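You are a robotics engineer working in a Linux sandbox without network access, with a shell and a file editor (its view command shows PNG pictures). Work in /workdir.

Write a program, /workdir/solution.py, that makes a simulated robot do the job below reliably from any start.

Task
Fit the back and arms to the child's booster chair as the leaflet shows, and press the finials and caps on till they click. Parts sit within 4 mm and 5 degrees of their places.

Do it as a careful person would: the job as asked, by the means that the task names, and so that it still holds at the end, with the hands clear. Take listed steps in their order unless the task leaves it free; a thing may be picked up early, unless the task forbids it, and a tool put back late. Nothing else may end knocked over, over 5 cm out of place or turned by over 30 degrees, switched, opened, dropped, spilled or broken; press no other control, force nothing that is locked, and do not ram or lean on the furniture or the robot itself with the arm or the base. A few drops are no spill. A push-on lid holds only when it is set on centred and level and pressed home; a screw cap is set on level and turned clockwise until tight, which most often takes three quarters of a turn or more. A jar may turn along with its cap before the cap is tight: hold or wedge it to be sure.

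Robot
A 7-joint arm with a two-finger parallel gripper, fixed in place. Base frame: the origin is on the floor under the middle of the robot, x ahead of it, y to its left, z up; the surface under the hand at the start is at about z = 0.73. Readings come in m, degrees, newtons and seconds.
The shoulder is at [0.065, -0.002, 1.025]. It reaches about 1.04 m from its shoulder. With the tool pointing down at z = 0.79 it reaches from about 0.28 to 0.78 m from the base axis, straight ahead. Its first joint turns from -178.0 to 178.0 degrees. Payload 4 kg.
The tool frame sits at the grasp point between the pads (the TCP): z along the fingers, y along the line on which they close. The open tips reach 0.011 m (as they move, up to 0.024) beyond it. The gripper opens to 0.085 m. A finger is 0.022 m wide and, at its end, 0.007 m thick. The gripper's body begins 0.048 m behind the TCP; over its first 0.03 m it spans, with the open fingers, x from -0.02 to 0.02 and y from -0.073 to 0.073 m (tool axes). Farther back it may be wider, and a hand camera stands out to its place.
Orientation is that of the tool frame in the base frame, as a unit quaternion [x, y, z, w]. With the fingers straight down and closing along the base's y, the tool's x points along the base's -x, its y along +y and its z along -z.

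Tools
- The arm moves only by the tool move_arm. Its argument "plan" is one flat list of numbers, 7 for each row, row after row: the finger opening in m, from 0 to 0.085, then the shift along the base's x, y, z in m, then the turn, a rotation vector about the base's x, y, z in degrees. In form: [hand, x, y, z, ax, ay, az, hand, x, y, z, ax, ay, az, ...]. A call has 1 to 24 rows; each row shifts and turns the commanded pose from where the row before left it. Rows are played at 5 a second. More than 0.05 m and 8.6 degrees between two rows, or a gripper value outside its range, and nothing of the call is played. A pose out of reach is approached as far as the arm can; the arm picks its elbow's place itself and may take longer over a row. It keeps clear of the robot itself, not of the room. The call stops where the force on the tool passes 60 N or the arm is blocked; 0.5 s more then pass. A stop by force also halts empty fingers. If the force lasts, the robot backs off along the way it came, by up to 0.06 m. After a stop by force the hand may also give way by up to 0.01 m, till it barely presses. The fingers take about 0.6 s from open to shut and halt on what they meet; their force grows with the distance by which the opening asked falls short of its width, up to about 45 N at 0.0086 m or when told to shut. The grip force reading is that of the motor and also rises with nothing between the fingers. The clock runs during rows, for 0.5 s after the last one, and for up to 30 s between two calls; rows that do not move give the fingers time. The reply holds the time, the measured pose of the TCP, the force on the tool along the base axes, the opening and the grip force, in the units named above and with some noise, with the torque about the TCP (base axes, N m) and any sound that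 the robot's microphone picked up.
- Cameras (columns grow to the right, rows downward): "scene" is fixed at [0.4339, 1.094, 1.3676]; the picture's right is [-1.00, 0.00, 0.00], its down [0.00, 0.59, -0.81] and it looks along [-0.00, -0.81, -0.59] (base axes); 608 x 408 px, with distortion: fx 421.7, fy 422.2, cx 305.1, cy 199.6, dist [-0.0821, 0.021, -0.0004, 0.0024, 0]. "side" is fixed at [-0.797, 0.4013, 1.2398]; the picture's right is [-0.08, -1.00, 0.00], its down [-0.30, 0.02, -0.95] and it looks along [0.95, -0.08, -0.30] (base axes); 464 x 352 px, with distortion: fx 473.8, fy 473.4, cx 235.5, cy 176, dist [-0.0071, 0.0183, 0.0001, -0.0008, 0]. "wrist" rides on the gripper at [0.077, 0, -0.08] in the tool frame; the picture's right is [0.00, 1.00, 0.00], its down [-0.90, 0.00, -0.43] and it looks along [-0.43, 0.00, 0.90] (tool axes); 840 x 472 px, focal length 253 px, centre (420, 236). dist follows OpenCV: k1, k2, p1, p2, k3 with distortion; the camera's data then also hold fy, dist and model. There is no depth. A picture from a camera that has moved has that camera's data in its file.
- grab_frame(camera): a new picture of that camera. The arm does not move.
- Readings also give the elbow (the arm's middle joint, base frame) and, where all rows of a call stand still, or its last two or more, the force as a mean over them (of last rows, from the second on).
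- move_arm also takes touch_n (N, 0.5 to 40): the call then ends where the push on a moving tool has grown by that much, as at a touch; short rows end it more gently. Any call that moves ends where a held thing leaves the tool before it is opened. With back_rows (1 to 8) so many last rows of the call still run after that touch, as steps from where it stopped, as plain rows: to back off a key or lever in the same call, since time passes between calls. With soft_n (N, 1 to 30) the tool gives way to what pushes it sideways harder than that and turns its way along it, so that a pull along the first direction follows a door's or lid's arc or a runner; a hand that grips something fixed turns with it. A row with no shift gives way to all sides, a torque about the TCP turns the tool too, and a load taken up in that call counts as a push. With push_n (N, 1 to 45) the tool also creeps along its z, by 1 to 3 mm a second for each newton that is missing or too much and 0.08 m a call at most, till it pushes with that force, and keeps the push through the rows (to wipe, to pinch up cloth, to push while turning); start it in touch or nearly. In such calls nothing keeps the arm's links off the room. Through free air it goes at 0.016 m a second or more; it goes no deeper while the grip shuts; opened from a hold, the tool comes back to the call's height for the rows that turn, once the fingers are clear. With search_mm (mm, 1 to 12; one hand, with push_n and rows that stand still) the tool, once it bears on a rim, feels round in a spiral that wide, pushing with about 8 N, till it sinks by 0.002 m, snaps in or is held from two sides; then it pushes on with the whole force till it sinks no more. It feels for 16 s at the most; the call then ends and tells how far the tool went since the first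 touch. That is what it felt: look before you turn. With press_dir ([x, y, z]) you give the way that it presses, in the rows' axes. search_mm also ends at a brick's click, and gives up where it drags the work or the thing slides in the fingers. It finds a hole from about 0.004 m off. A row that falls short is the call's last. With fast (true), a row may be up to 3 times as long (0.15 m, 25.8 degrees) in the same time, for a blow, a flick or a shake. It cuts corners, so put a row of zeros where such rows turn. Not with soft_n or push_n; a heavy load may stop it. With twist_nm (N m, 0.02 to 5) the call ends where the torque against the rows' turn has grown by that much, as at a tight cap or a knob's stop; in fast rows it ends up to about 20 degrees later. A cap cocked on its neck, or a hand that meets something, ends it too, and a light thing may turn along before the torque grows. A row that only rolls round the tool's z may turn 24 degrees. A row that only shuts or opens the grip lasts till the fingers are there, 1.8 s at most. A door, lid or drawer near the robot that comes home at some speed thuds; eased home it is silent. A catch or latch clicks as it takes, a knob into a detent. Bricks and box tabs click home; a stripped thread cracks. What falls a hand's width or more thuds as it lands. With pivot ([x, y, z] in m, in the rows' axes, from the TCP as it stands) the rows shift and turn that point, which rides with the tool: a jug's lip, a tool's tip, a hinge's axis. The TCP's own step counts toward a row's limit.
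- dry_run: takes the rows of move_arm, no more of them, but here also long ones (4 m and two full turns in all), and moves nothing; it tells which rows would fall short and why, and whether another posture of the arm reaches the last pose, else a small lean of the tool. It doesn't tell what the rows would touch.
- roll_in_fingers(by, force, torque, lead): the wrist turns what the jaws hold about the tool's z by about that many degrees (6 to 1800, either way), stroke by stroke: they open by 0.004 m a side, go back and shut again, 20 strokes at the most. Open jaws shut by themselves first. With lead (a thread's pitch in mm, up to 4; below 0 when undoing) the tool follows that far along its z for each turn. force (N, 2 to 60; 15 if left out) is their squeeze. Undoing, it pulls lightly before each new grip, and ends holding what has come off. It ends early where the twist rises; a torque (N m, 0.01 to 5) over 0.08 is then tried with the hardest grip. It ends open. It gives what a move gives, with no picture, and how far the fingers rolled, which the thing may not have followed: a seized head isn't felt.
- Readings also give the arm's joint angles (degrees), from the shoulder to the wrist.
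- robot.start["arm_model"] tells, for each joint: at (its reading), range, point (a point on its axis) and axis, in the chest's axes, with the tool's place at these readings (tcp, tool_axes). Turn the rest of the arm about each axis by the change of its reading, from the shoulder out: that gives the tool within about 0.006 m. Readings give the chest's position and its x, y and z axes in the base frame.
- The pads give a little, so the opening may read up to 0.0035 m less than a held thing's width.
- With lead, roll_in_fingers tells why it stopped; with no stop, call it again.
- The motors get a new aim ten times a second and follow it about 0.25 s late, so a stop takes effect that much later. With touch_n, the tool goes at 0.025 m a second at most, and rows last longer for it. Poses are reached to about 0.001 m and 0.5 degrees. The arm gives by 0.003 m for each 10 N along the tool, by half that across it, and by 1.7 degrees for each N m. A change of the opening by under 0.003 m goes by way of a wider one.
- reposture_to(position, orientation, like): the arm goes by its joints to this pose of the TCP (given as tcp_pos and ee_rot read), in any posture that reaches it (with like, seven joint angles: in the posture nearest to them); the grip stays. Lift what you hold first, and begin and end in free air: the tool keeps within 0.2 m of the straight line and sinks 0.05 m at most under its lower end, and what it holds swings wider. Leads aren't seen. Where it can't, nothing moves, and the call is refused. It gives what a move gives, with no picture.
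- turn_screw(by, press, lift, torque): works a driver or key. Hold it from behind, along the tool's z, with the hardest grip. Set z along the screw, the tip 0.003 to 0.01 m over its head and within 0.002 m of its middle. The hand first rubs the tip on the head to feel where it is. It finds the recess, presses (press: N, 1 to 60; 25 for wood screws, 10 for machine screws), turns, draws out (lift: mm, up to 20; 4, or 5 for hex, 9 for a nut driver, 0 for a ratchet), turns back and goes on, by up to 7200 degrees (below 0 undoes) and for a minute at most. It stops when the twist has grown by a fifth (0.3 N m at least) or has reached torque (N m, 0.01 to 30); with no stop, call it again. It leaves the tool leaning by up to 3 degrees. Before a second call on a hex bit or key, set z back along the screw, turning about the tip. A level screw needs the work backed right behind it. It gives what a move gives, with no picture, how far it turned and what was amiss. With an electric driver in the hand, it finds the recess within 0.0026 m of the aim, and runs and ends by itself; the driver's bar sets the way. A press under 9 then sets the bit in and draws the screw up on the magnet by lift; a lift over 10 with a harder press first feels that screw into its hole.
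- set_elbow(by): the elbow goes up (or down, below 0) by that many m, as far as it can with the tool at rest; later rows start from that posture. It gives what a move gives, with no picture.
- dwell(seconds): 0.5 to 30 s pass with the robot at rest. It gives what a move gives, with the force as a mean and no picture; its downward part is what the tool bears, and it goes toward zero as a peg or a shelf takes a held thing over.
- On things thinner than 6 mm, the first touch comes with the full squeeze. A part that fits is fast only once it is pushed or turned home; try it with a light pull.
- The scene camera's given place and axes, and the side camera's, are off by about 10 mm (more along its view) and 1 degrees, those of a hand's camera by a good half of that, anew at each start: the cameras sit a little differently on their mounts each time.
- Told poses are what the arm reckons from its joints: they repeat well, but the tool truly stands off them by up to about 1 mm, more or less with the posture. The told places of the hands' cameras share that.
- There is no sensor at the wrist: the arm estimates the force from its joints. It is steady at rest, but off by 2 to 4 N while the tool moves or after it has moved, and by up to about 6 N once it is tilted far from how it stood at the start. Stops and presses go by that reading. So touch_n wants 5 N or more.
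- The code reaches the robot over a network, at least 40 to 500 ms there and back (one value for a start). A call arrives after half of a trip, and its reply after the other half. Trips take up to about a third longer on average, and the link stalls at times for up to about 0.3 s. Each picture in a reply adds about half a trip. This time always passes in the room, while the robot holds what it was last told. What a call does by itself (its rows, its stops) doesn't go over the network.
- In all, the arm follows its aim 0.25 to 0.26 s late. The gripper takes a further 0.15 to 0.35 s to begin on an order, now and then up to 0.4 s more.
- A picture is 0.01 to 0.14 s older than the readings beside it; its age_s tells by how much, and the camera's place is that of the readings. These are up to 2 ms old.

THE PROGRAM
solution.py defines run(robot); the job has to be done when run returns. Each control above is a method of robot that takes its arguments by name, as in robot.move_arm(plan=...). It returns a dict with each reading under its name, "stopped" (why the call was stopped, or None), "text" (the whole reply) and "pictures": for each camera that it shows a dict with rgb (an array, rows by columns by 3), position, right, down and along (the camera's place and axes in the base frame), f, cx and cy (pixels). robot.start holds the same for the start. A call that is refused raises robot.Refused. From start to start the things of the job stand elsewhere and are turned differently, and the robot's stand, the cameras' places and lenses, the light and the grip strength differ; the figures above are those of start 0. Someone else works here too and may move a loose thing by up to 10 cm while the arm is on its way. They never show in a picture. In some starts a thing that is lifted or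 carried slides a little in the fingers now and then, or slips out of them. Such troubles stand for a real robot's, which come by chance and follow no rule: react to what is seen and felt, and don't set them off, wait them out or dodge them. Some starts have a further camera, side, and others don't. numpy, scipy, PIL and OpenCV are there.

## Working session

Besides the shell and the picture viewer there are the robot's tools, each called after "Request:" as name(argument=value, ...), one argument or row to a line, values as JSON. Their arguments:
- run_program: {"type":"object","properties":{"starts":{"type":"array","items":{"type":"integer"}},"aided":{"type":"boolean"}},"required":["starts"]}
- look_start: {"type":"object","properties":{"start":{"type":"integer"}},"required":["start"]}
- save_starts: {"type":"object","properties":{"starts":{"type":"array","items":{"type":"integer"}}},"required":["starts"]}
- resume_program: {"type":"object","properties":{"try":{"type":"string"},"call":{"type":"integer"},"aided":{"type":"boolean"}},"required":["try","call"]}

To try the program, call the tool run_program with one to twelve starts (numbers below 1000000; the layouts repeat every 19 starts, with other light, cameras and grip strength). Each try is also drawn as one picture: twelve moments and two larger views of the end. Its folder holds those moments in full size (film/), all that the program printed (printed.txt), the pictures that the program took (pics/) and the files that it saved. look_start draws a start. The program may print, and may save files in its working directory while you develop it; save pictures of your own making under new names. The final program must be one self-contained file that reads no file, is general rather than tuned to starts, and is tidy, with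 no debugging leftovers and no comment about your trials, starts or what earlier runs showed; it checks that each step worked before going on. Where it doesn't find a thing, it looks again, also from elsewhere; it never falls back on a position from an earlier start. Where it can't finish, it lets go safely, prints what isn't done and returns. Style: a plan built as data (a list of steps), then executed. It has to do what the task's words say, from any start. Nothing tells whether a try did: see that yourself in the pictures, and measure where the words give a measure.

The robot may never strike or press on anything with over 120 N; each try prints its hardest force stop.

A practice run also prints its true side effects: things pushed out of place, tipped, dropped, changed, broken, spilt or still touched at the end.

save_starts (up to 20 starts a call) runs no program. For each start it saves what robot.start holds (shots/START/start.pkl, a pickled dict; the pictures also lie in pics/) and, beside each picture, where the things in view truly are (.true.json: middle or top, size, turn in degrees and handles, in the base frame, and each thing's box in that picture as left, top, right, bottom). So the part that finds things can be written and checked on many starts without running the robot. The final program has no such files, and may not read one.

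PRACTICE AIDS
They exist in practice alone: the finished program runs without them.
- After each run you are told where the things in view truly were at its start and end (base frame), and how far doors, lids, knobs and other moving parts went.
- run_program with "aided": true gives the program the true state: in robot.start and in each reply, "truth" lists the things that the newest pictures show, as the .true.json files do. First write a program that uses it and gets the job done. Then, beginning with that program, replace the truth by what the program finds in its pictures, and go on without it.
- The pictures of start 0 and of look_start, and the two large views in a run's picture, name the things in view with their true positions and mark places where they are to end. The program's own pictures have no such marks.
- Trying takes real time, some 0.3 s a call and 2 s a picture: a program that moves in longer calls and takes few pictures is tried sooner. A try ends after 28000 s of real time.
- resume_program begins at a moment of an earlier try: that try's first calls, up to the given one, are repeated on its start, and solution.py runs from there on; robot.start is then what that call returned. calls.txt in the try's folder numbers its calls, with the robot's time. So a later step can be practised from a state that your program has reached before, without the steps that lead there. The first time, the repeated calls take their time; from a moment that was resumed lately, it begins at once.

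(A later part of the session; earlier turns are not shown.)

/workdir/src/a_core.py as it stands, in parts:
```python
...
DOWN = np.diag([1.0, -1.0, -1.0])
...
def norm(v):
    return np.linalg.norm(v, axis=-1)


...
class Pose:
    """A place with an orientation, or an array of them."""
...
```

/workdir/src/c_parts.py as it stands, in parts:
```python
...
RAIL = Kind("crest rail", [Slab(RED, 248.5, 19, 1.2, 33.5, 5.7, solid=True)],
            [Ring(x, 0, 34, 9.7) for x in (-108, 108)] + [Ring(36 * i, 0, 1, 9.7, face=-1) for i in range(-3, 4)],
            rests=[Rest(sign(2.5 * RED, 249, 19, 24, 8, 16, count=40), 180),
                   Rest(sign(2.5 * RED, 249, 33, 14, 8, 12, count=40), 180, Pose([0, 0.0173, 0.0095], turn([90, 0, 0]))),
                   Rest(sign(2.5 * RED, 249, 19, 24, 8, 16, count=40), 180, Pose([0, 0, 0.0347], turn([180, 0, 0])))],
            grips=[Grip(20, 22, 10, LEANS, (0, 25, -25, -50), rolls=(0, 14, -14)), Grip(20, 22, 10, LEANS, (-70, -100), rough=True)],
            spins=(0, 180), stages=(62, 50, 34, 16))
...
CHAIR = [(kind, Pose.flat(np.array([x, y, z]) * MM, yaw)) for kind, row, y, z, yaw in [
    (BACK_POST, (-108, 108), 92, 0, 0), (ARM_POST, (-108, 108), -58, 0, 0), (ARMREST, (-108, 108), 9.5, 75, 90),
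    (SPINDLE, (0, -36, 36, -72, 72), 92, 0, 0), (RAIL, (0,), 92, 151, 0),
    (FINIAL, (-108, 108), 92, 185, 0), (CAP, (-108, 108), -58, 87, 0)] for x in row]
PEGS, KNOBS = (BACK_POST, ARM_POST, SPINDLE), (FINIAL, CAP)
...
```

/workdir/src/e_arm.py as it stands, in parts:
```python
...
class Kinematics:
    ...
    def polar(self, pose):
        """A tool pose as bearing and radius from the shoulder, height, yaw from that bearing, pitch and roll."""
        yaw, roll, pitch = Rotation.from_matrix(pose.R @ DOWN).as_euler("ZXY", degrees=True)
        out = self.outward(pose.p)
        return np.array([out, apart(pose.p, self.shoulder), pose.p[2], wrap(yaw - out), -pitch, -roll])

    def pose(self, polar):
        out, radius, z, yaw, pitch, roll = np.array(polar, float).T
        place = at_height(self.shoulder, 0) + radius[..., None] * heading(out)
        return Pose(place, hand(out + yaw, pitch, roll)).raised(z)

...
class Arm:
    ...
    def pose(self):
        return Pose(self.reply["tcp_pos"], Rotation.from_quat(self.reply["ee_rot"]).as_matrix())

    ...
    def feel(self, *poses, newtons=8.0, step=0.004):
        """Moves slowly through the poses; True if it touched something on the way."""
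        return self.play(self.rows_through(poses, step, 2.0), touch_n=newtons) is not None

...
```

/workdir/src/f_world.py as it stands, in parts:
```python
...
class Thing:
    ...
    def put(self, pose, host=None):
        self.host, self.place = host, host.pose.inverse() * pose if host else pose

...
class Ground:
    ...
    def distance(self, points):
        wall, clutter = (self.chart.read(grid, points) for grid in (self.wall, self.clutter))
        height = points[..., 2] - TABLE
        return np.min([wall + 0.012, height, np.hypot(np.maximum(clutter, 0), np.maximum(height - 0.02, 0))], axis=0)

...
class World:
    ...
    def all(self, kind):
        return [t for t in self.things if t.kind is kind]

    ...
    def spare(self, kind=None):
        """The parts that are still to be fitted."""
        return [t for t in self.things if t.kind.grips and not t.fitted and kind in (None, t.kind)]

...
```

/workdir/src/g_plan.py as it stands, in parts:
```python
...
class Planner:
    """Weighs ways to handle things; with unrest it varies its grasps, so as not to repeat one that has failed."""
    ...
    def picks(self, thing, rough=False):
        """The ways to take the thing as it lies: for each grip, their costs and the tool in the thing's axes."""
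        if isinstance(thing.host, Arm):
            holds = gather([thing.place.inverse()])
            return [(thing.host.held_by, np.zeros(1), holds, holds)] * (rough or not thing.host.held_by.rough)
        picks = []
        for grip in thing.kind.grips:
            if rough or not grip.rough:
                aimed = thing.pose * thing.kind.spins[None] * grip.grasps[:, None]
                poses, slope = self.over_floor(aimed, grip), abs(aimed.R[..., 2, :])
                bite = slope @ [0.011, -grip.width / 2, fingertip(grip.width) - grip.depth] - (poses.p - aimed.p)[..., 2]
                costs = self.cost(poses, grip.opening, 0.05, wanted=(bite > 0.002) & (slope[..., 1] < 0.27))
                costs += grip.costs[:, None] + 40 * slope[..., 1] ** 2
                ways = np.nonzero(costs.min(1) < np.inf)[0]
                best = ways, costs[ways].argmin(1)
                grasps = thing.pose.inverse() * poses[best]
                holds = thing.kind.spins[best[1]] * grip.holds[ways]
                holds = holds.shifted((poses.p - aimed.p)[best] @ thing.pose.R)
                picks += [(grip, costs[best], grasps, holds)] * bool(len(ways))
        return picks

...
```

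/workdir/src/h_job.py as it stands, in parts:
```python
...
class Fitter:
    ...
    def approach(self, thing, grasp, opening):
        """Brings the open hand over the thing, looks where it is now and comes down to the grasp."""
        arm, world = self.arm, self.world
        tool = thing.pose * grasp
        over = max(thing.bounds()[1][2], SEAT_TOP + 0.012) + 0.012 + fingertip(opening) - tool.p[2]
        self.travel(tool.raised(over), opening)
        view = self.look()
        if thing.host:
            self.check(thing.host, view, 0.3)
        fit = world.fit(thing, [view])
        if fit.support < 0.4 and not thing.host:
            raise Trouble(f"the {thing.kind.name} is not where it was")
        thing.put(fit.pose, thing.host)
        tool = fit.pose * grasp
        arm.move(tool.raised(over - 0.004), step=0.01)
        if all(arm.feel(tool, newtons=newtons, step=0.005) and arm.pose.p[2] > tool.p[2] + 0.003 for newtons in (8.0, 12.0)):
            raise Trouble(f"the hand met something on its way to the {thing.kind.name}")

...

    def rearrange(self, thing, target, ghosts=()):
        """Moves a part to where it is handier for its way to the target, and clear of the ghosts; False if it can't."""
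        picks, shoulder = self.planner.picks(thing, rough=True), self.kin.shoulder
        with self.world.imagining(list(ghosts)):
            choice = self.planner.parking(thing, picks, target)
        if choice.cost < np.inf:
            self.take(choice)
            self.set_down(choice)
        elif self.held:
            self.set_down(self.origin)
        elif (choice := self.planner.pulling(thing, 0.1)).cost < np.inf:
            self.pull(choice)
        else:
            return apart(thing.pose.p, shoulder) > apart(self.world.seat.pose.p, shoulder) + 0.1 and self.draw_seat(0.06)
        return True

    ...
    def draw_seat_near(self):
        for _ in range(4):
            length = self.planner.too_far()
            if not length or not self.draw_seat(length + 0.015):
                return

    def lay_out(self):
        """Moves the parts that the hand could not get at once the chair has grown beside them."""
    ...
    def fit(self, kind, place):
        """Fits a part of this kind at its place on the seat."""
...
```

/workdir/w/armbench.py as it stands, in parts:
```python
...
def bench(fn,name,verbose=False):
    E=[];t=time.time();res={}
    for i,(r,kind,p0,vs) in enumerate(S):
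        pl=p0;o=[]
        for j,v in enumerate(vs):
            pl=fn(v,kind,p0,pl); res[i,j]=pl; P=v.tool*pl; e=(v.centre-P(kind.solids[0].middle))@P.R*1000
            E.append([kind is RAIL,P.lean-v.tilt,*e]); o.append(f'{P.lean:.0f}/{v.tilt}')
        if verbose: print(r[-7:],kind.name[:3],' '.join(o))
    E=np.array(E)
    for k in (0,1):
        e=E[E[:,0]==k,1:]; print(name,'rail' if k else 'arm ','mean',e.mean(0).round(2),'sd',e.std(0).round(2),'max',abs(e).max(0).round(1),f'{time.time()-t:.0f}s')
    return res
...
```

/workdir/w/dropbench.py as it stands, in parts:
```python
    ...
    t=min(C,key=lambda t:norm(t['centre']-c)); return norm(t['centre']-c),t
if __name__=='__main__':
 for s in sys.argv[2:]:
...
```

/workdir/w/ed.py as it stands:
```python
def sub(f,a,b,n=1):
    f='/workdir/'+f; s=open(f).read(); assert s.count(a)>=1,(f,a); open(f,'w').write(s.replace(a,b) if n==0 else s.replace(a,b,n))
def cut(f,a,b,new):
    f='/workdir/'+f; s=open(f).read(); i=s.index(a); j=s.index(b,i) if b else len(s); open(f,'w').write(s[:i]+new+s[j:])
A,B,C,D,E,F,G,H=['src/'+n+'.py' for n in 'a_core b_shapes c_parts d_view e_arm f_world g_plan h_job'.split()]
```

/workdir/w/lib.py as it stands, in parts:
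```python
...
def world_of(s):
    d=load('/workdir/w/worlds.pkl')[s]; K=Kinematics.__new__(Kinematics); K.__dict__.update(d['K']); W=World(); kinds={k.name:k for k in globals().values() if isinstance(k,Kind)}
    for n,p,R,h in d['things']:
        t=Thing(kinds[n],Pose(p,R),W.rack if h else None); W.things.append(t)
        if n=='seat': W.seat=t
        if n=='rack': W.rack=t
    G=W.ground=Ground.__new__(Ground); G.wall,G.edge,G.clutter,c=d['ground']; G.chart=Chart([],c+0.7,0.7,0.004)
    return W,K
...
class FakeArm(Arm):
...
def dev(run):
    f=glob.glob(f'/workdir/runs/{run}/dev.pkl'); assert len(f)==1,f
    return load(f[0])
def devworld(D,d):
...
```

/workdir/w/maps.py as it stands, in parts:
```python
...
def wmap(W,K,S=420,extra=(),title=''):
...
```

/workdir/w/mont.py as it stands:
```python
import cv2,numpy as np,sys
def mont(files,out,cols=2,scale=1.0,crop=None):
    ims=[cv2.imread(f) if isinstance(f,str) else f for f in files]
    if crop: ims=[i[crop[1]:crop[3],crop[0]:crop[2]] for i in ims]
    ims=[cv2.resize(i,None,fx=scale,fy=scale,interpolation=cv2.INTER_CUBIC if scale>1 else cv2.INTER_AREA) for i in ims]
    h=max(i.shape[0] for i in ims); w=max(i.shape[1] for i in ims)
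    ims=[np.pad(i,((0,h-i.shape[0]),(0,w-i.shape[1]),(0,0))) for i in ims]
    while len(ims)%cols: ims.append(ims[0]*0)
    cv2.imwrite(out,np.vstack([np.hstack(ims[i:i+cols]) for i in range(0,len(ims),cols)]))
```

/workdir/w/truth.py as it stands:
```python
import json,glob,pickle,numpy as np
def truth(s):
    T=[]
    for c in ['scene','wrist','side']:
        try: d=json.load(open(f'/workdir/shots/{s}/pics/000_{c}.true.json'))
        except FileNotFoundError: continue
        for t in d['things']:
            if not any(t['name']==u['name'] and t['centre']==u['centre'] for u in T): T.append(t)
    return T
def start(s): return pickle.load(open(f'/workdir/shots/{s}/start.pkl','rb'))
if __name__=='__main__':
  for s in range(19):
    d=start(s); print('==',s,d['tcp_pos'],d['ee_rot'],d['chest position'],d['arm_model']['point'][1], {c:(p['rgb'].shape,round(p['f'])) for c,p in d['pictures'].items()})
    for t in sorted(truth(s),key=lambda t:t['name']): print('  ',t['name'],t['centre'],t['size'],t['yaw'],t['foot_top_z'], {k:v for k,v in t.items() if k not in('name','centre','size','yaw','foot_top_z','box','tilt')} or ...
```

```bash
cd /workdir/w; python3 - <<'E'
from ed import *
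sub(F,"np.min([wall + 0.012, height,","np.min([wall, height,")
sub(H,'''        if all(arm.feel(tool, newtons=newtons, step=0.005) and arm.pose.p[2] > tool.p[2] + 0.003 for newtons in (8.0, 12.0)):''','''        if arm.feel(tool, newtons=9.0, step=0.005) and arm.pose.p[2] > tool.p[2] + 0.003:''')
E
cat > plan_t.py <<'E'
from lib import *
class Sim(Fitter):
    def __init__(s,W,K):
        s.world,s.kin,s.planner=W,K,Planner(W,K); s.log=[]; s.costs=[]; s.arm=FakeArm()
    def take(s,c):
        if c.cost>9 or c.thing.kind is RAIL: s.log.append(f'{c.thing.kind.name[:6]} {c.cost:.0f} {np.round(s.kin.polar(c.thing.pose*c.grasp)[[3,4,5]]).astype(int)}')
    def set_down(s,c):
        c.thing.put(c.target,c.host)
        if c.host is not s.world.seat: s.log.append('park '+c.thing.kind.name[:3])
    def verify(s,t): t.fitted=True
    def pull(s,c):
        s.log.append(f'pull {c.thing.kind.name} {norm(c.target.p-c.thing.pose.p)*1000:.0f}'); c.thing.put(c.target)
if __name__=='__main__':
  for n in [int(a) for a in sys.argv[1:]] or range(19):
    W,K=world_of(n); S=Sim(W,K); t=time.time()
    try:
        S.draw_seat_near(); S.lay_out()
        for k,p in CHAIR:
            if W.spare(k): S.fit(k,p)
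    except Trouble as e: S.log.append('!!'+str(e))
    print(n,f'{time.time()-t:.0f}s','; '.join(S.log),flush=True)
E
export OMP_NUM_THREADS=1 OPENBLAS_NUM_THREADS=1; (python3 plan_t.py 0 1 2 3 4 5 6 7 8 9 > a.txt &  python3 plan_t.py 10 11 12 13 14 15 16 17 18 > b.txt; wait); cat a.txt b.txt
```

```text
0 16s park cap; pull seat 35; pull seat 65; park fin; pull seat 65; !!there is no way to bring the crest rail to its place
1 7s park fin; pull seat 25; crest  2 [24 10  0]
2 4s crest  3 [31 10  0]
3 9s park fin; park fin; pull seat 50; crest  3 [40 10  0]
4 13s park fin; park cap; park cap; pull seat 65; crest  2 [19 10  0]
5 15s park fin; park fin; park cap; pull seat 165; crest  2 [ 5 10  0]
6 11s park fin; park cap; pull seat 115; crest  2 [24 10  0]
7 11s park fin; park cap; pull seat 100; crest  7 [16 10 14]
8 4s crest  2 [10 10  0]
9 4s crest  7 [23 10 14]
10 7s park fin; park arm; crest  10 [ 26 -10  14]
11 9s crest  4 [-76  20   0]; park fin
12 10s pull armrest 10; park cap; pull seat 65; pull armrest 65; crest  2 [18 10  0]
13 11s park fin; park cap; pull seat 120; crest  7 [36  0 14]
14 5s pull armrest 30; armres 9 [74 20  0]; crest  7 [30  0 14]
15 9s park fin; pull seat 125; crest  6 [25 10 14]
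16 7s park fin; pull seat 25; pull armrest 60; armres 10 [75 20  0]; crest  3 [32 10  0]
17 10s park fin; park cap; pull seat 100; crest  6 [26  0 14]
18 9s pull seat 30; crest  16 [17 10  0]; park cre; armres 10 [61 30  0]; park arm; crest  3 [31 10  0]
```

```bash
cd /workdir/w; python3 - <<'E'
from ed import *
sub(C,"rolls=(0, 14, -14))","rolls=(0, 14, -14, 22, -22))")
sub(G,"(slope[..., 1] < 0.27))","(slope[..., 1] < 0.51))")
E
cat > stuck.py <<'E'
from lib import *
from maps import wmap
def state(run):
    D=dev(run); d=[s for s in D['states'] if s['name']=='rearrange'][-1]; return devworld(D,d)
def fallen(W): return [t for t in W.spare() if t.pose.lean>10 and t.kind in PEGS]
if __name__=='__main__':
  ims=[]
  for run in sys.argv[1:]:
    W=state(run); P=Planner(W,W.kin); ims.append(wmap(W,W.kin,S=330,title=run))
    for t in fallen(W):
        f=lambda: [(t.kind.grips.index(g),round(float(c.min()),1)) for g,c,*_ in P.picks(t,True)]
        a=f(); T=W.things; W.things=[u for u in T if u is t or u.fitted or not u.kind.grips]; b=f(); W.things=T
        w=W.ground.wall; W.ground.wall=w+0.05; c=f(); W.ground.wall=w
        print(run,t.kind.name,W.kin.polar(Pose(t.middle,DOWN))[:3].round(3),'lean',round(t.pose.lean),'now',a,'no spare',b,'no wall',c)
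  cv2.imwrite('a.png',np.hstack(ims))
E
python3 stuck.py 029_start5 029_start6 029_start7 029_start9 029_start10; python3 plan_t.py 0
```

```text
029_start5 arm post [40.584  0.594  0.768] lean 93 now [] no spare [(1, 2.4), (2, 1.7)] no wall []
029_start6 arm post [47.686  0.841  0.742] lean 90 now [] no spare [] no wall []
029_start7 spindle [5.768 0.781 0.737] lean 92 now [] no spare [] no wall []
029_start7 spindle [9.925 0.762 0.737] lean 92 now [] no spare [] no wall []
029_start9 arm post [33.632  0.594  0.779] lean 74 now [(1, 14.5)] no spare [(1, 1.9), (2, 1.9)] no wall [(1, 14.5)]
029_start10 spindle [58.563  0.739  0.737] lean 92 now [] no spare [] no wall []
029_start10 spindle [77.776  1.006  0.773] lean 87 now [(0, 8.9)] no spare [(0, 8.9)] no wall [(0, 8.9)]
0 14s park cap; pull seat 35; pull seat 65; park fin; pull seat 65; crest  12 [25 10 22]
```

View /workdir/w/a.png

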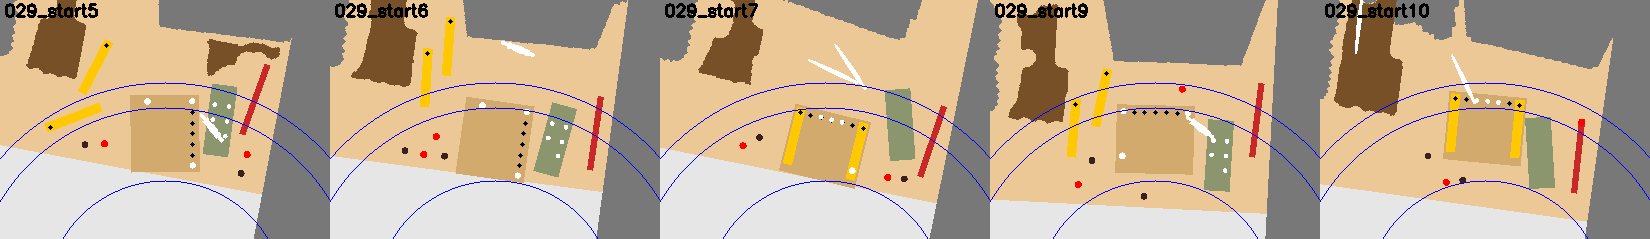

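```bash
cd /workdir; ls; ls src w; wc -l src/*.py; cat w/build.sh
```

```text
pics
runs
shots
solution.py
src
start0
w
src:
a_core.py
b_shapes.py
c_parts.py
d_view.py
e_arm.py
f_world.py
g_plan.py
h_job.py

w:
a.png
a.txt
armbench.py
armset.pkl
armset.py
b.png
b.txt
ba0.py
base0.py
bench.py
build.sh
cam.py
d0.npy
dropbench.py
dropset.py
e1.py
e2.py
e3.py
e4.py
e5.py
e6.py
e7.py
e8.py
ed.py
exp1.py
exp2.py
held_t.py
held_v.py
hm.py
kin_t.py
lib.py
m_scene_0.png
m_scene_18.png
m_scene_9.png
m_wrist_0.png
m_wrist_12.png
m_wrist_18.png
m_wrist_6.png
maps.py
misses.py
mkworlds.py
mont.py
mounts.pkl
o.png
only_survey.py
pegbench.py
pegset.pkl
pegset.py
plan_t.py
pv.py
pv2.py
rackbench.py
reach.py
res.pkl
res0.3.pkl
res0.6.pkl
res0.pkl
res1.0.pkl
seatsup.py
shapefit.py
slides.py
src_old1
src_old2
src_old3
src_old4
src_old5
stat.py
stuck.py
survey.py
surveys.py
t.py
t1.py
t2.py
t3.py
tail.py
thelp.py
truth.py
viasrc.py
worlds.pkl
  154 src/a_core.py
  216 src/b_shapes.py
   80 src/c_parts.py
  220 src/d_view.py
  132 src/e_arm.py
  369 src/f_world.py
  251 src/g_plan.py
  461 src/h_job.py
 1883 total
#!/bin/bash
# usage: build.sh 'python for run(robot) body'
cd /workdir; cat src/*.py w/tail.py > solution.py
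if [ -f "$1" ]; then cat "$1" >> solution.py; else printf 'def run(robot):\n    %s\n' "${1:-dev_run(robot)}" >> solution.py; fi
python3 -c "import runpy; runpy.run_path('solution.py')" && wc -l src/*.py | tail -1
```

```bash
cd /workdir; cat src/a_core.py src/b_shapes.py src/c_parts.py
```

```text
from collections import namedtuple
from contextlib import contextmanager, suppress
from itertools import islice

import cv2
import numpy as np
from scipy.spatial.transform import Rotation

UP = np.array([0.0, 0.0, 1.0])
DOWN = np.diag([1.0, -1.0, -1.0])
MM = 0.001


class Trouble(Exception):
    """A step did not work out."""


class Slipped(Trouble):
    """The part is no longer between the fingers."""


class NoWay(Trouble):
    """The hand cannot get there; it has not moved."""


# --------------------------------------------------------------------------- geometry

def heading(degrees):
    a = np.radians(degrees)
    return np.stack([np.cos(a), np.sin(a), np.zeros_like(a)], -1)


def bearing(v):
    return np.degrees(np.arctan2(v[..., 1], v[..., 0]))


def wrap(degrees):
    return (degrees + 180.0) % 360.0 - 180.0


def norm(v):
    return np.linalg.norm(v, axis=-1)


def dot(a, b):
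    return (a * b).sum(-1)


def unit(v):
    return v / np.maximum(norm(v), 1e-12)[..., None]


def apart(a, b):
    """Level distance between two places."""
    return norm(a[..., :2] - b[..., :2])


def at_height(p, z):
    return np.array([p[0], p[1], z], float)


def turn(vector):
    """Rotation matrix of a rotation vector in degrees."""
    return cv2.Rodrigues(np.radians(np.asarray(vector, float)))[0]


def turn_between(a, b):
    """Rotation vector (degrees, base axes) that takes orientation a to b."""
    return Rotation.from_matrix(b @ a.T).as_rotvec(degrees=True)


def turn_onto(a, b):
    """The least rotation that takes direction a to direction b."""
    axis = np.cross(a, b)
    return turn(unit(axis) * np.degrees(np.arctan2(norm(axis), a @ b)))


def hand(yaw, pitch=0.0, roll=0.0):
    """Fingers down, camera toward yaw; pitch swings the tips to the camera's side, roll to tool y."""
    angles = np.stack(np.broadcast_arrays(yaw, -roll, -pitch), -1)
    return Rotation.from_euler("ZXY", angles, degrees=True).as_matrix() @ DOWN


class Pose:
    """A place with an orientation, or an array of them."""

    def __init__(self, p=(0, 0, 0), R=None):
        self.p = np.array(p, float)
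        self.R = np.eye(3) if R is None else np.array(R, float)

    @classmethod
    def flat(cls, p, yaw):
        return cls(p, hand(np.asarray(yaw, float)) @ DOWN)

    @property
    def yaw(self):
        return bearing(self.R[:, 0])

    @property
    def lean(self):
        return float(np.degrees(np.arccos(np.clip(self.R[2, 2], -1, 1))))

    def __call__(self, points):
        return np.asarray(points, float) @ self.R.T + self.p

    def __mul__(self, other):
        return Pose((self.R @ other.p[..., None])[..., 0] + self.p, self.R @ other.R)

    def __getitem__(self, index):
        return Pose(self.p[index], self.R[index])

    def inverse(self):
        return Pose(-self.R.T @ self.p, self.R.T)

    def local(self, points):
        return (np.asarray(points, float) - self.p) @ self.R

    def shifted(self, d):
        return Pose(self.p + d, self.R)

    def raised(self, dz):
        return self.shifted(np.multiply.outer(dz, UP))

    def nudged(self, d):
        """Moved by d[:3] (m) and turned by d[3:] (degrees), both in its own axes."""
        return self * Pose(d[:3], turn(d[3:6]))

    def turned(self, rotation, about):
        return Pose(about + rotation @ (self.p - about), rotation @ self.R)

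    def carry(self, balls):
        """Balls (x, y, z, radius) given in this frame, in the outer one."""
        centres = balls[:, :3] @ self.R.swapaxes(-1, -2) + self.p[..., None, :]
        return np.concatenate([centres, np.broadcast_to(balls[:, 3:], centres.shape[:-1] + (1,))], -1)


def gather(poses):
    return Pose([pose.p for pose in poses], [pose.R for pose in poses])


def rod(a, b, radius):
    """A row of balls from a to b."""
    count = int(np.ceil(norm(np.subtract(a, b)) / radius)) + 1
    return np.column_stack([np.linspace(a, b, count), np.full(count, radius)])


def behind(balls, eye, points):
    """Which of the points the balls hide from the eye."""
    to, rays = balls[:, :3] - eye, points - eye
    along = unit(rays) @ to.T
    grazing = np.sqrt(np.maximum(dot(to, to) - balls[:, 3] ** 2, 1e-9))
    return ((along > grazing) & (along < norm(rays)[..., None])).any(-1)


# --------------------------------------------------------------------------- shapes

# What sets a surface off from the table's wood, as weights of red, green and blue.
PALE, RED, LIGHT = np.array([-1.0, 0.0, 1.0]), np.array([1.0, -1.0, 0.0]), np.full(3, 0.5)
DARK, WHITE = -LIGHT, np.array([-0.8, -2.0, 2.8])


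def rim_edges(points, outward, eye):
    """Normals of the planes through the eye that touch a level rim at these points."""
    normals = unit(np.cross(np.cross(UP, outward), points - eye))
    return normals * np.sign((normals * outward).sum(1, keepdims=True))


class Lathe:
    """A turned solid round z, from (height, radius) pairs in mm."""

    def __init__(self, tint, profile):
        self.tint = tint
        self.z, self.r = np.array(profile, float).T * MM
        self.top = self.z[-1] * UP
        heights = np.linspace(self.z[0] + 0.004, self.z[-1] - 0.004, int(np.ptp(self.z) / 0.006) + 1)
        self.balls = np.array([[0, 0, z, self.radius(z + np.linspace(-3, 3, 7) * MM).max()] for z in heights])

    def radius(self, z):
        return np.interp(z, self.z, self.r)

    def distance(self, p):
        side = np.hypot(p[..., 0], p[..., 1]) - self.radius(p[..., 2])
        end = np.maximum(self.z[0] - p[..., 2], p[..., 2] - self.z[-1])
        return np.where((side > 0) & (end > 0), np.hypot(side, end), np.maximum(side, end))

    def edges(self, eye):
        """Points and normals of the outline as seen from the eye."""
        z = np.arange(self.z[0] + 0.0005, self.z[-1], 0.0025)
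        r = self.radius(z)
        slope = (self.radius(z + 1e-5) - r) / 1e-5
        cosine = (r + slope * (eye[2] - z)) / max(np.hypot(eye[0], eye[1]), 1e-6)
        z, r, slope, angle = (v[abs(cosine) < 1] for v in (z, r, slope, np.degrees(np.arccos(cosine.clip(-1, 1)))))
        points, normals = [], []
        for side in (-1, 1):
            out = heading(bearing(eye) + side * angle)
            points.append(out * r[:, None] + np.outer(z, UP))
            normals.append(unit(out - np.outer(slope, UP)))
        out = heading(np.arange(0.0, 360.0, 15.0) + bearing(eye))
        for height, radius in zip(self.z, self.r):
            points.append(out * radius + height * UP)
            normals.append(rim_edges(points[-1], out, eye))
        points, normals = np.vstack(points), np.vstack(normals)
        beside = points + 0.00025 * normals
        along = unit(beside - eye)[:, None] * (0.1 * np.linspace(-1, 1, 61) ** 3)[:, None]
        outer = self.distance(beside[:, None] + along).min(1) > 0.00015
        return points[outer], normals[outer]


class Slab:
    """A board with round corners; sizes in mm. With solid, its sides are tinted like its top."""

    def __init__(self, tint, length, width, low, high, corner, middle=(0, 0), solid=False):
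        self.tint, self.solid = tint, solid
        self.half = np.array([length, width, high - low]) * MM / 2
        self.middle, self.top = np.array([*middle, (low + high) / 2]) * MM, np.array([*middle, high]) * MM
        core, points, outward = self.half[:2] - corner * MM, [], []
        for quarter, signs in enumerate([(1, 1), (-1, 1), (-1, -1), (1, -1)]):
            a, b = np.r_[core * signs, 0], np.r_[core * (-signs[1], signs[0]), 0]
            straight = np.linspace(a, b, int(norm(a - b) / 0.004) + 2)
            points += [a] * 3 + list(straight)
            outward += list(heading(90.0 * quarter + np.r_[22, 45, 68, np.full(len(straight), 90)]))
        self.outward = np.array(outward)
        self.rim = np.array(points) + self.outward * corner * MM + self.middle
        radius = 1.2 * self.half.min()
        counts = np.maximum(np.round(self.half / radius * 1.3), 1).astype(int)
        steps = [np.linspace(-1, 1, n) * max(h - self.half.min(), 0) if h > radius else [0.0]
                 for h, n in zip(self.half, np.maximum(counts, 2))]
        grid = np.stack(np.meshgrid(*steps), -1).reshape(-1, 3) + self.middle
        self.balls = np.column_stack([grid, np.full(len(grid), radius)])

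    def distance(self, p):
        out = abs(p - self.middle) - self.half
        return np.linalg.norm(np.maximum(out, 0), axis=-1) + np.minimum(out.max(-1), 0)

    def edges(self, eye):
        facing = ((eye - self.rim) * self.outward).sum(1) > 0
        above = np.sign(eye[2] - self.middle[2])
        points = self.rim + np.outer(np.where(facing & self.solid, -above, above), UP) * self.half[2]
        return points, rim_edges(points, self.outward, eye)


class Ring:
    """A level edge such as a hole's mouth, on a face that looks up (1) or down (-1); sizes in mm.

    Only the part within span degrees of the eye's side counts."""

    def __init__(self, x, y, z, diameter, tint=DARK, span=180, face=1):
        self.middle, self.radius = np.array([x, y, z]) * MM, diameter * MM / 2
        self.tint, self.span, self.face = tint, span, face

    def edges(self, eye):
        in_sight = self.face * unit(eye - self.middle)[2] > 0.1
        out = heading(np.linspace(-1, 1, 49)[1:48 * int(in_sight):2] * self.span + bearing(eye - self.middle))
        points = self.middle + self.radius * out
        return points, rim_edges(points, out, eye)


class Foot:
    """The near side of a peg's lower end, which stands out against a dark hole."""
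    tint = LIGHT

    def __init__(self, shape):
        self.shape = shape

    def edges(self, eye):
        points, normals = self.shape.edges(eye)
        keep = (points[:, 2] < 0.035) & (normals @ heading(bearing(eye)) > 0.55)
        return points[keep], normals[keep]


class Outline:
    """The edges of some shapes together, each point with its tint."""

    def __init__(self, *pieces):
        self.pieces = [piece for piece in pieces if piece.tint is not None]

    def edges(self, eye):
        found = [(*piece.edges(eye), piece.tint) for piece in self.pieces]
        return (np.vstack([f[0] for f in found]), np.vstack([f[1] for f in found]),
                np.vstack([np.tile(f[2], (len(f[0]), 1)) for f in found]))


def sign(tint, length, width, z, inset, outset, middle=(0, 0), count=32):
    """What to search for: (inner point, outer point, tint) round an outline; sizes in mm."""
    slab = Slab(tint, length, width, z, z + 1, min(length, width) / 2 if length == width else 2, middle)
    way = np.r_[0, np.cumsum(np.linalg.norm(np.diff(slab.rim, axis=0), axis=1))]
    return [(slab.rim[i] - inset * MM * slab.outward[i], slab.rim[i] + outset * MM * slab.outward[i], tint)
            for i in np.searchsorted(way, (np.arange(count) + 0.5) / count * way[-1])]


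class Rest(namedtuple("Rest", "signs period pose", defaults=[Pose()])):
    """A way to lie on a level surface, and the signs by which it is found; they look alike after a turn by period."""

    def ways(self, found):
        """The poses that a thing may have whose signs show at found."""
        return [found.nudged([0, 0, 0, 0, 0, yaw]) * self.pose for yaw in range(0, 360, self.period or 360)]


class Kind(Outline):
    """A part in its own axes: its shape, how it may lie and how it is handled.

    marks show on it where it lies and rims in the hand; spins leave it alike; stages are the heights
    over its place (mm) at which it is lined up on its way down."""

    def __init__(self, name, solids, marks=(), rims=(), rests=(), grips=(), hooks=(), spins=range(0, 360, 15), stages=()):
        super().__init__(*solids, *marks)
        self.name, self.solids, self.rests, self.grips, self.hooks = name, solids, rests, grips, hooks
        self.balls, self.round, self.in_hand = solids[0].balls, isinstance(solids[0], Lathe), Outline(*solids, *rims)
        self.middle = self.balls[:, :3].mean(0)
        self.spins, self.stages = Pose.flat(np.zeros((len(spins), 3)), spins), np.array(stages) * MM

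    def distance(self, points):
        return np.min([solid.distance(points) for solid in self.solids], axis=0)


CAMERA, CAMERA_AXES = np.array([0.077, 0.0, -0.08]), np.array([[0, 1, 0], [-0.9, 0, -0.43], [-0.43, 0, 0.9]]).T


def fingertip(gap):
    """How far the fingertips stand beyond the TCP at this opening."""
    return float(np.interp(gap, [0.0, 0.02, 0.04, 0.06, 0.085], [0.0243, 0.0238, 0.022, 0.0185, 0.011]))


class Grip:
    """Ways to take a part where it is this wide, as the tool in the part's axes; sizes in mm.

    The pads meet it at this height and at one of the places along it, bite short of the fingertips,
    or higher where they would reach under the height named by above.
    After a rolled grasp it turns flat to the pads, which gives the hold.
    A rough grip only serves to move it elsewhere on the table."""

    def __init__(self, width, height, bite, pitches, places=(0,), yaws=(0,), rolls=(0,), rough=False, above=-99):
        self.width, self.opening, self.rough = width * MM, (width + 15) * MM, rough
        x, yaw, pitch, roll = (v.ravel() for v in np.meshgrid(places, yaws, pitches, rolls))
        z = np.maximum(height, above + abs(heading(pitch)) @ [bite, 11, 0])
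        self.depth, points = fingertip(self.width) - bite * MM, np.column_stack([x, 0 * x, z]) * MM
        self.grasps, self.holds = (Pose(points - self.depth * R[..., 2], R) for R in (hand(yaw, pitch, roll), hand(yaw, pitch)))
        self.costs = (x / 50) ** 2 + rough


HOOK_OPENING = 0.07


def hooks(slab, depth, yaws):
    """Tool poses with both fingertips behind a side of the slab, depth (mm) below its top."""
    poses = []
    for yaw in yaws:
        for pitch in range(0, 45, 4):
            out = abs(heading(yaw)) @ slab.half + 0.008 + depth * MM * np.tan(np.radians(pitch))
            corner, R = slab.middle + out * heading(yaw) + (slab.half[2] - depth * MM) * UP, hand(yaw, pitch)
            poses.append(Pose(corner - R @ [-0.011, 0, fingertip(HOOK_OPENING)], R))
    return poses


def hand_balls(gap):
    """The gripper, its camera and the wrist as balls in the tool's axes."""
    tip, inner, shut = fingertip(gap), gap / 2, 1 - gap / 0.085
    balls = [rod((0, -0.016, -0.07), (0, 0.016, -0.07), 0.022), rod((0, 0, -0.108), (0, 0, -0.14), 0.041),
             rod((0, 0, -0.17), (0, 0, -0.31), 0.047), rod((0.056, -0.032, -0.15), (0.056, 0.032, -0.15), 0.02),
             [[-0.04, 0, -0.097, 0.027], [0.055, 0, -0.112, 0.012], [0.083, 0, -0.092, 0.023]]]
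    for side in (-1, 1):
        knuckle = (0, side * (0.06 - 0.007 * shut), -0.088 + 0.024 * shut)
        balls += [rod((0, side * (inner + 0.021), tip - 0.049), knuckle, 0.012), rod(knuckle, (0, side * 0.03, -0.085), 0.012)]
        for x in (-1, 1):
            balls += [rod((x * 0.007, side * (inner + 0.004), tip - 0.004), (x * 0.007, side * (inner + 0.004), tip - 0.02), 0.0042),
                      rod((x * 0.005, side * (inner + 0.008), tip - 0.026), (x * 0.005, side * (inner + 0.008), tip - 0.034), 0.008),
                      rod((x * 0.01, side * (inner + 0.011), tip - 0.043), (x * 0.01, side * 0.013, -0.075), 0.0095)]
    return np.vstack(balls)


# --------------------------------------------------------------------------- the kit

TABLE, RACK_TOP, SEAT_TOP, CUSHION_TOP = 0.73, 0.755, 0.776, 0.788
POST_FOOT = [(-20, 4.5), (-18, 6), (0, 6), (0.01, 9.6), (4, 10.4), (9, 10.9), (14, 8.2), (22, 10.8), (31, 11.4),
             (38, 11.3), (52, 9.7), (63, 8.3), (68, 10.5), (74.99, 11.9)]
LEANS, ACROSS = (0, 10, -10, 20, -20, 30), (90, -90, 70, -70)


def lying(shape, pitch):
    """A turned part on its side (90) or upside down (180) with its middle over the origin."""
    middle = (shape.z[0] + shape.z[-1]) / 2 * UP
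    return Pose(shape.r.max() * UP if pitch < 180 else middle, turn([0, -pitch, 0])) * Pose(-middle)


def peg(name, profile, grip, waists, rims=(), above=0):
    shape = Lathe(WHITE, profile)
    width = 2 * shape.r.max() / MM
    signs = sign(1.2 * PALE + 2 * LIGHT, np.ptp(shape.z) / MM, width, width / 2, width / 2 - 1, 6, count=28)
    return Kind(name, [shape], rims=rims, rests=[Rest(signs, 180, lying(shape, 90))], stages=(42, 29),
                grips=[Grip(*grip, LEANS + (-30, -45, -60), above=above)] + [Grip(*waist, 8, ACROSS, rough=True) for waist in waists])


def knob(name, shape, grip, tint):
    signs = sign(tint, grip[0], grip[0], grip[1], 7, 10, count=8)
    return Kind(name, [shape], [Ring(0, 0, 0, 10.5, face=-1)], stages=(28, 16),
                rests=[Rest(signs, 0), Rest(signs, 45, lying(shape, 90)), Rest(signs, 0, lying(shape, 180))],
                grips=[Grip(*grip, LEANS + (-30, -45)), Grip(*grip, LEANS[:3], (-7, 7), rough=True),
                       Grip(*grip, (-60, -90, 90, -120, -150, 150), rough=True)])


BACK_POST = peg("back post", POST_FOOT + [(75, 7.6), (151, 7.6), (151.01, 5), (192.5, 5), (197, 2.6)],
                (15, 140, 10), [(15, 95), (22.6, 35), (15, 130)], [Ring(0, 0, 75, 23.8, DARK, 75), Ring(0, 0, 75, 15.2, LIGHT, 75)])
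ARM_POST = peg("arm post", POST_FOOT + [(75, 5), (95.6, 5), (99.6, 2.7)], (10, 87, 8), [(22.6, 35), (12, -10)], above=78)
SPINDLE = peg("spindle", [(-20, 3), (-18, 4), (0, 4.1), (18, 5.9), (30, 6.8), (55, 7.1), (70, 6.8), (110, 5.3), (145, 4.1),
                          (152, 4), (162.7, 1.8)], (9.2, 136, 10), [(14, 58), (12, 20), (11, 105)])
FINIAL = knob("finial", Lathe(RED, [(0, 7.6), (2, 9.6), (5, 10.6), (10, 11.1), (14, 10.7), (17, 9.6), (19.5, 7.3), (21, 3.5)]),
              (22, 10, 7), 2.5 * RED)
CAP = knob("cap", Lathe(DARK, [(0, 10.4), (12, 10.5), (15, 9), (16.5, 4)]), (21, 9, 6), 1.8 * DARK)
BOARD = Slab(LIGHT, 195, 29.3, 0, 11.7, 9.4)
ARMREST = Kind("armrest", [BOARD], [Ring(81.7, 0, 12, 15.2), Ring(-68.1, 0, 12, 10.2)],
               rests=[Rest(sign(3 * LIGHT, 195, 29, 12, 6, 6, count=40), 180)],
               grips=[Grip(30, 6, 4, LEANS, (5, 20, -12, -30, -50), (0, 180)),
                      Grip(30, 6, 4, LEANS + (40,), (50, 75, -75), (0, 180), rough=True)],
               hooks=hooks(BOARD, 10, (90, 270)), spins=(0,), stages=(138, 126, 85, 68, 48, 29, 16))
RAIL = Kind("crest rail", [Slab(RED, 248.5, 19, 1.2, 33.5, 5.7, solid=True)],
            [Ring(x, 0, 34, 9.7) for x in (-108, 108)] + [Ring(36 * i, 0, 1, 9.7, face=-1) for i in range(-3, 4)],
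            rests=[Rest(sign(2.5 * RED, 249, 19, 24, 8, 16, count=40), 180),
                   Rest(sign(2.5 * RED, 249, 33, 14, 8, 12, count=40), 180, Pose([0, 0.0173, 0.0095], turn([90, 0, 0]))),
                   Rest(sign(2.5 * RED, 249, 19, 24, 8, 16, count=40), 180, Pose([0, 0, 0.0347], turn([180, 0, 0])))],
            grips=[Grip(20, 22, 10, LEANS, (0, 25, -25, -50), rolls=(0, 14, -14, 22, -22)), Grip(20, 22, 10, LEANS, (-70, -100), rough=True)],
            spins=(0, 180), stages=(62, 50, 34, 16))
PLANK, CUSHION = Slab(LIGHT, 258.4, 228.3, -46, -1, 16), Slab(PALE, 174.3, 168.3, 0, 10, 5, (0, -18.1), solid=True)
SEAT = Kind("seat", [PLANK, CUSHION],
            [Ring(36 * i, 92, 0, 15 if abs(i) == 3 else 12) for i in range(-3, 4)] + [Ring(x, -58, 0, 15) for x in (-108, 108)],
            rests=[Rest(sign(2.5 * PALE, 172, 171, 8, 12, 12), 90)],
            hooks=hooks(CUSHION, 8.5, range(0, 360, 90)) + hooks(PLANK, 32, range(0, 360, 90)))

# The parts in the leaflet's order, each with its place in the seat's axes.
CHAIR = [(kind, Pose.flat(np.array([x, y, z]) * MM, yaw)) for kind, row, y, z, yaw in [
    (BACK_POST, (-108, 108), 92, 0, 0), (ARM_POST, (-108, 108), -58, 0, 0), (ARMREST, (-108, 108), 9.5, 75, 90),
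    (SPINDLE, (0, -36, 36, -72, 72), 92, 0, 0), (RAIL, (0,), 92, 151, 0),
    (FINIAL, (-108, 108), 92, 185, 0), (CAP, (-108, 108), -58, 87, 0)] for x in row]
PEGS, KNOBS = (BACK_POST, ARM_POST, SPINDLE), (FINIAL, CAP)
RACK_HOLES = [(kind, Pose([x * MM, y * MM, 0])) for kind, x, y in [
    (BACK_POST, 100, 24), (BACK_POST, 100, -24), (ARM_POST, -100, 24), (ARM_POST, -100, -24),
    (SPINDLE, 50, 24), (SPINDLE, 0, 24), (SPINDLE, -50, -24), (SPINDLE, 0, -24), (SPINDLE, 50, -24)]]
RACK = Kind("rack", [Slab(None, 237, 84, -25, 0, 2)], [Ring(*place.p / MM, 11 if kind is SPINDLE else 14) for kind, place in RACK_HOLES])


def rack_signs(filled):
    """Pale pegs at the holes that are filled, dark mouths at the others, on a greenish board."""
    signs = sign(-8 * RED, 237, 84, 0, 8, 12, count=12)
    for (_, place), full in zip(RACK_HOLES, filled):
        if full:
            signs += [s for z in (24, 56) for s in sign(3 * PALE, 10, 10, z, 5, 17, place.p[:2] / MM, 3)]
        else:
            signs += sign(2 * DARK, 10, 10, 0, 5, 9, place.p[:2] / MM, 4)
    return signs
```

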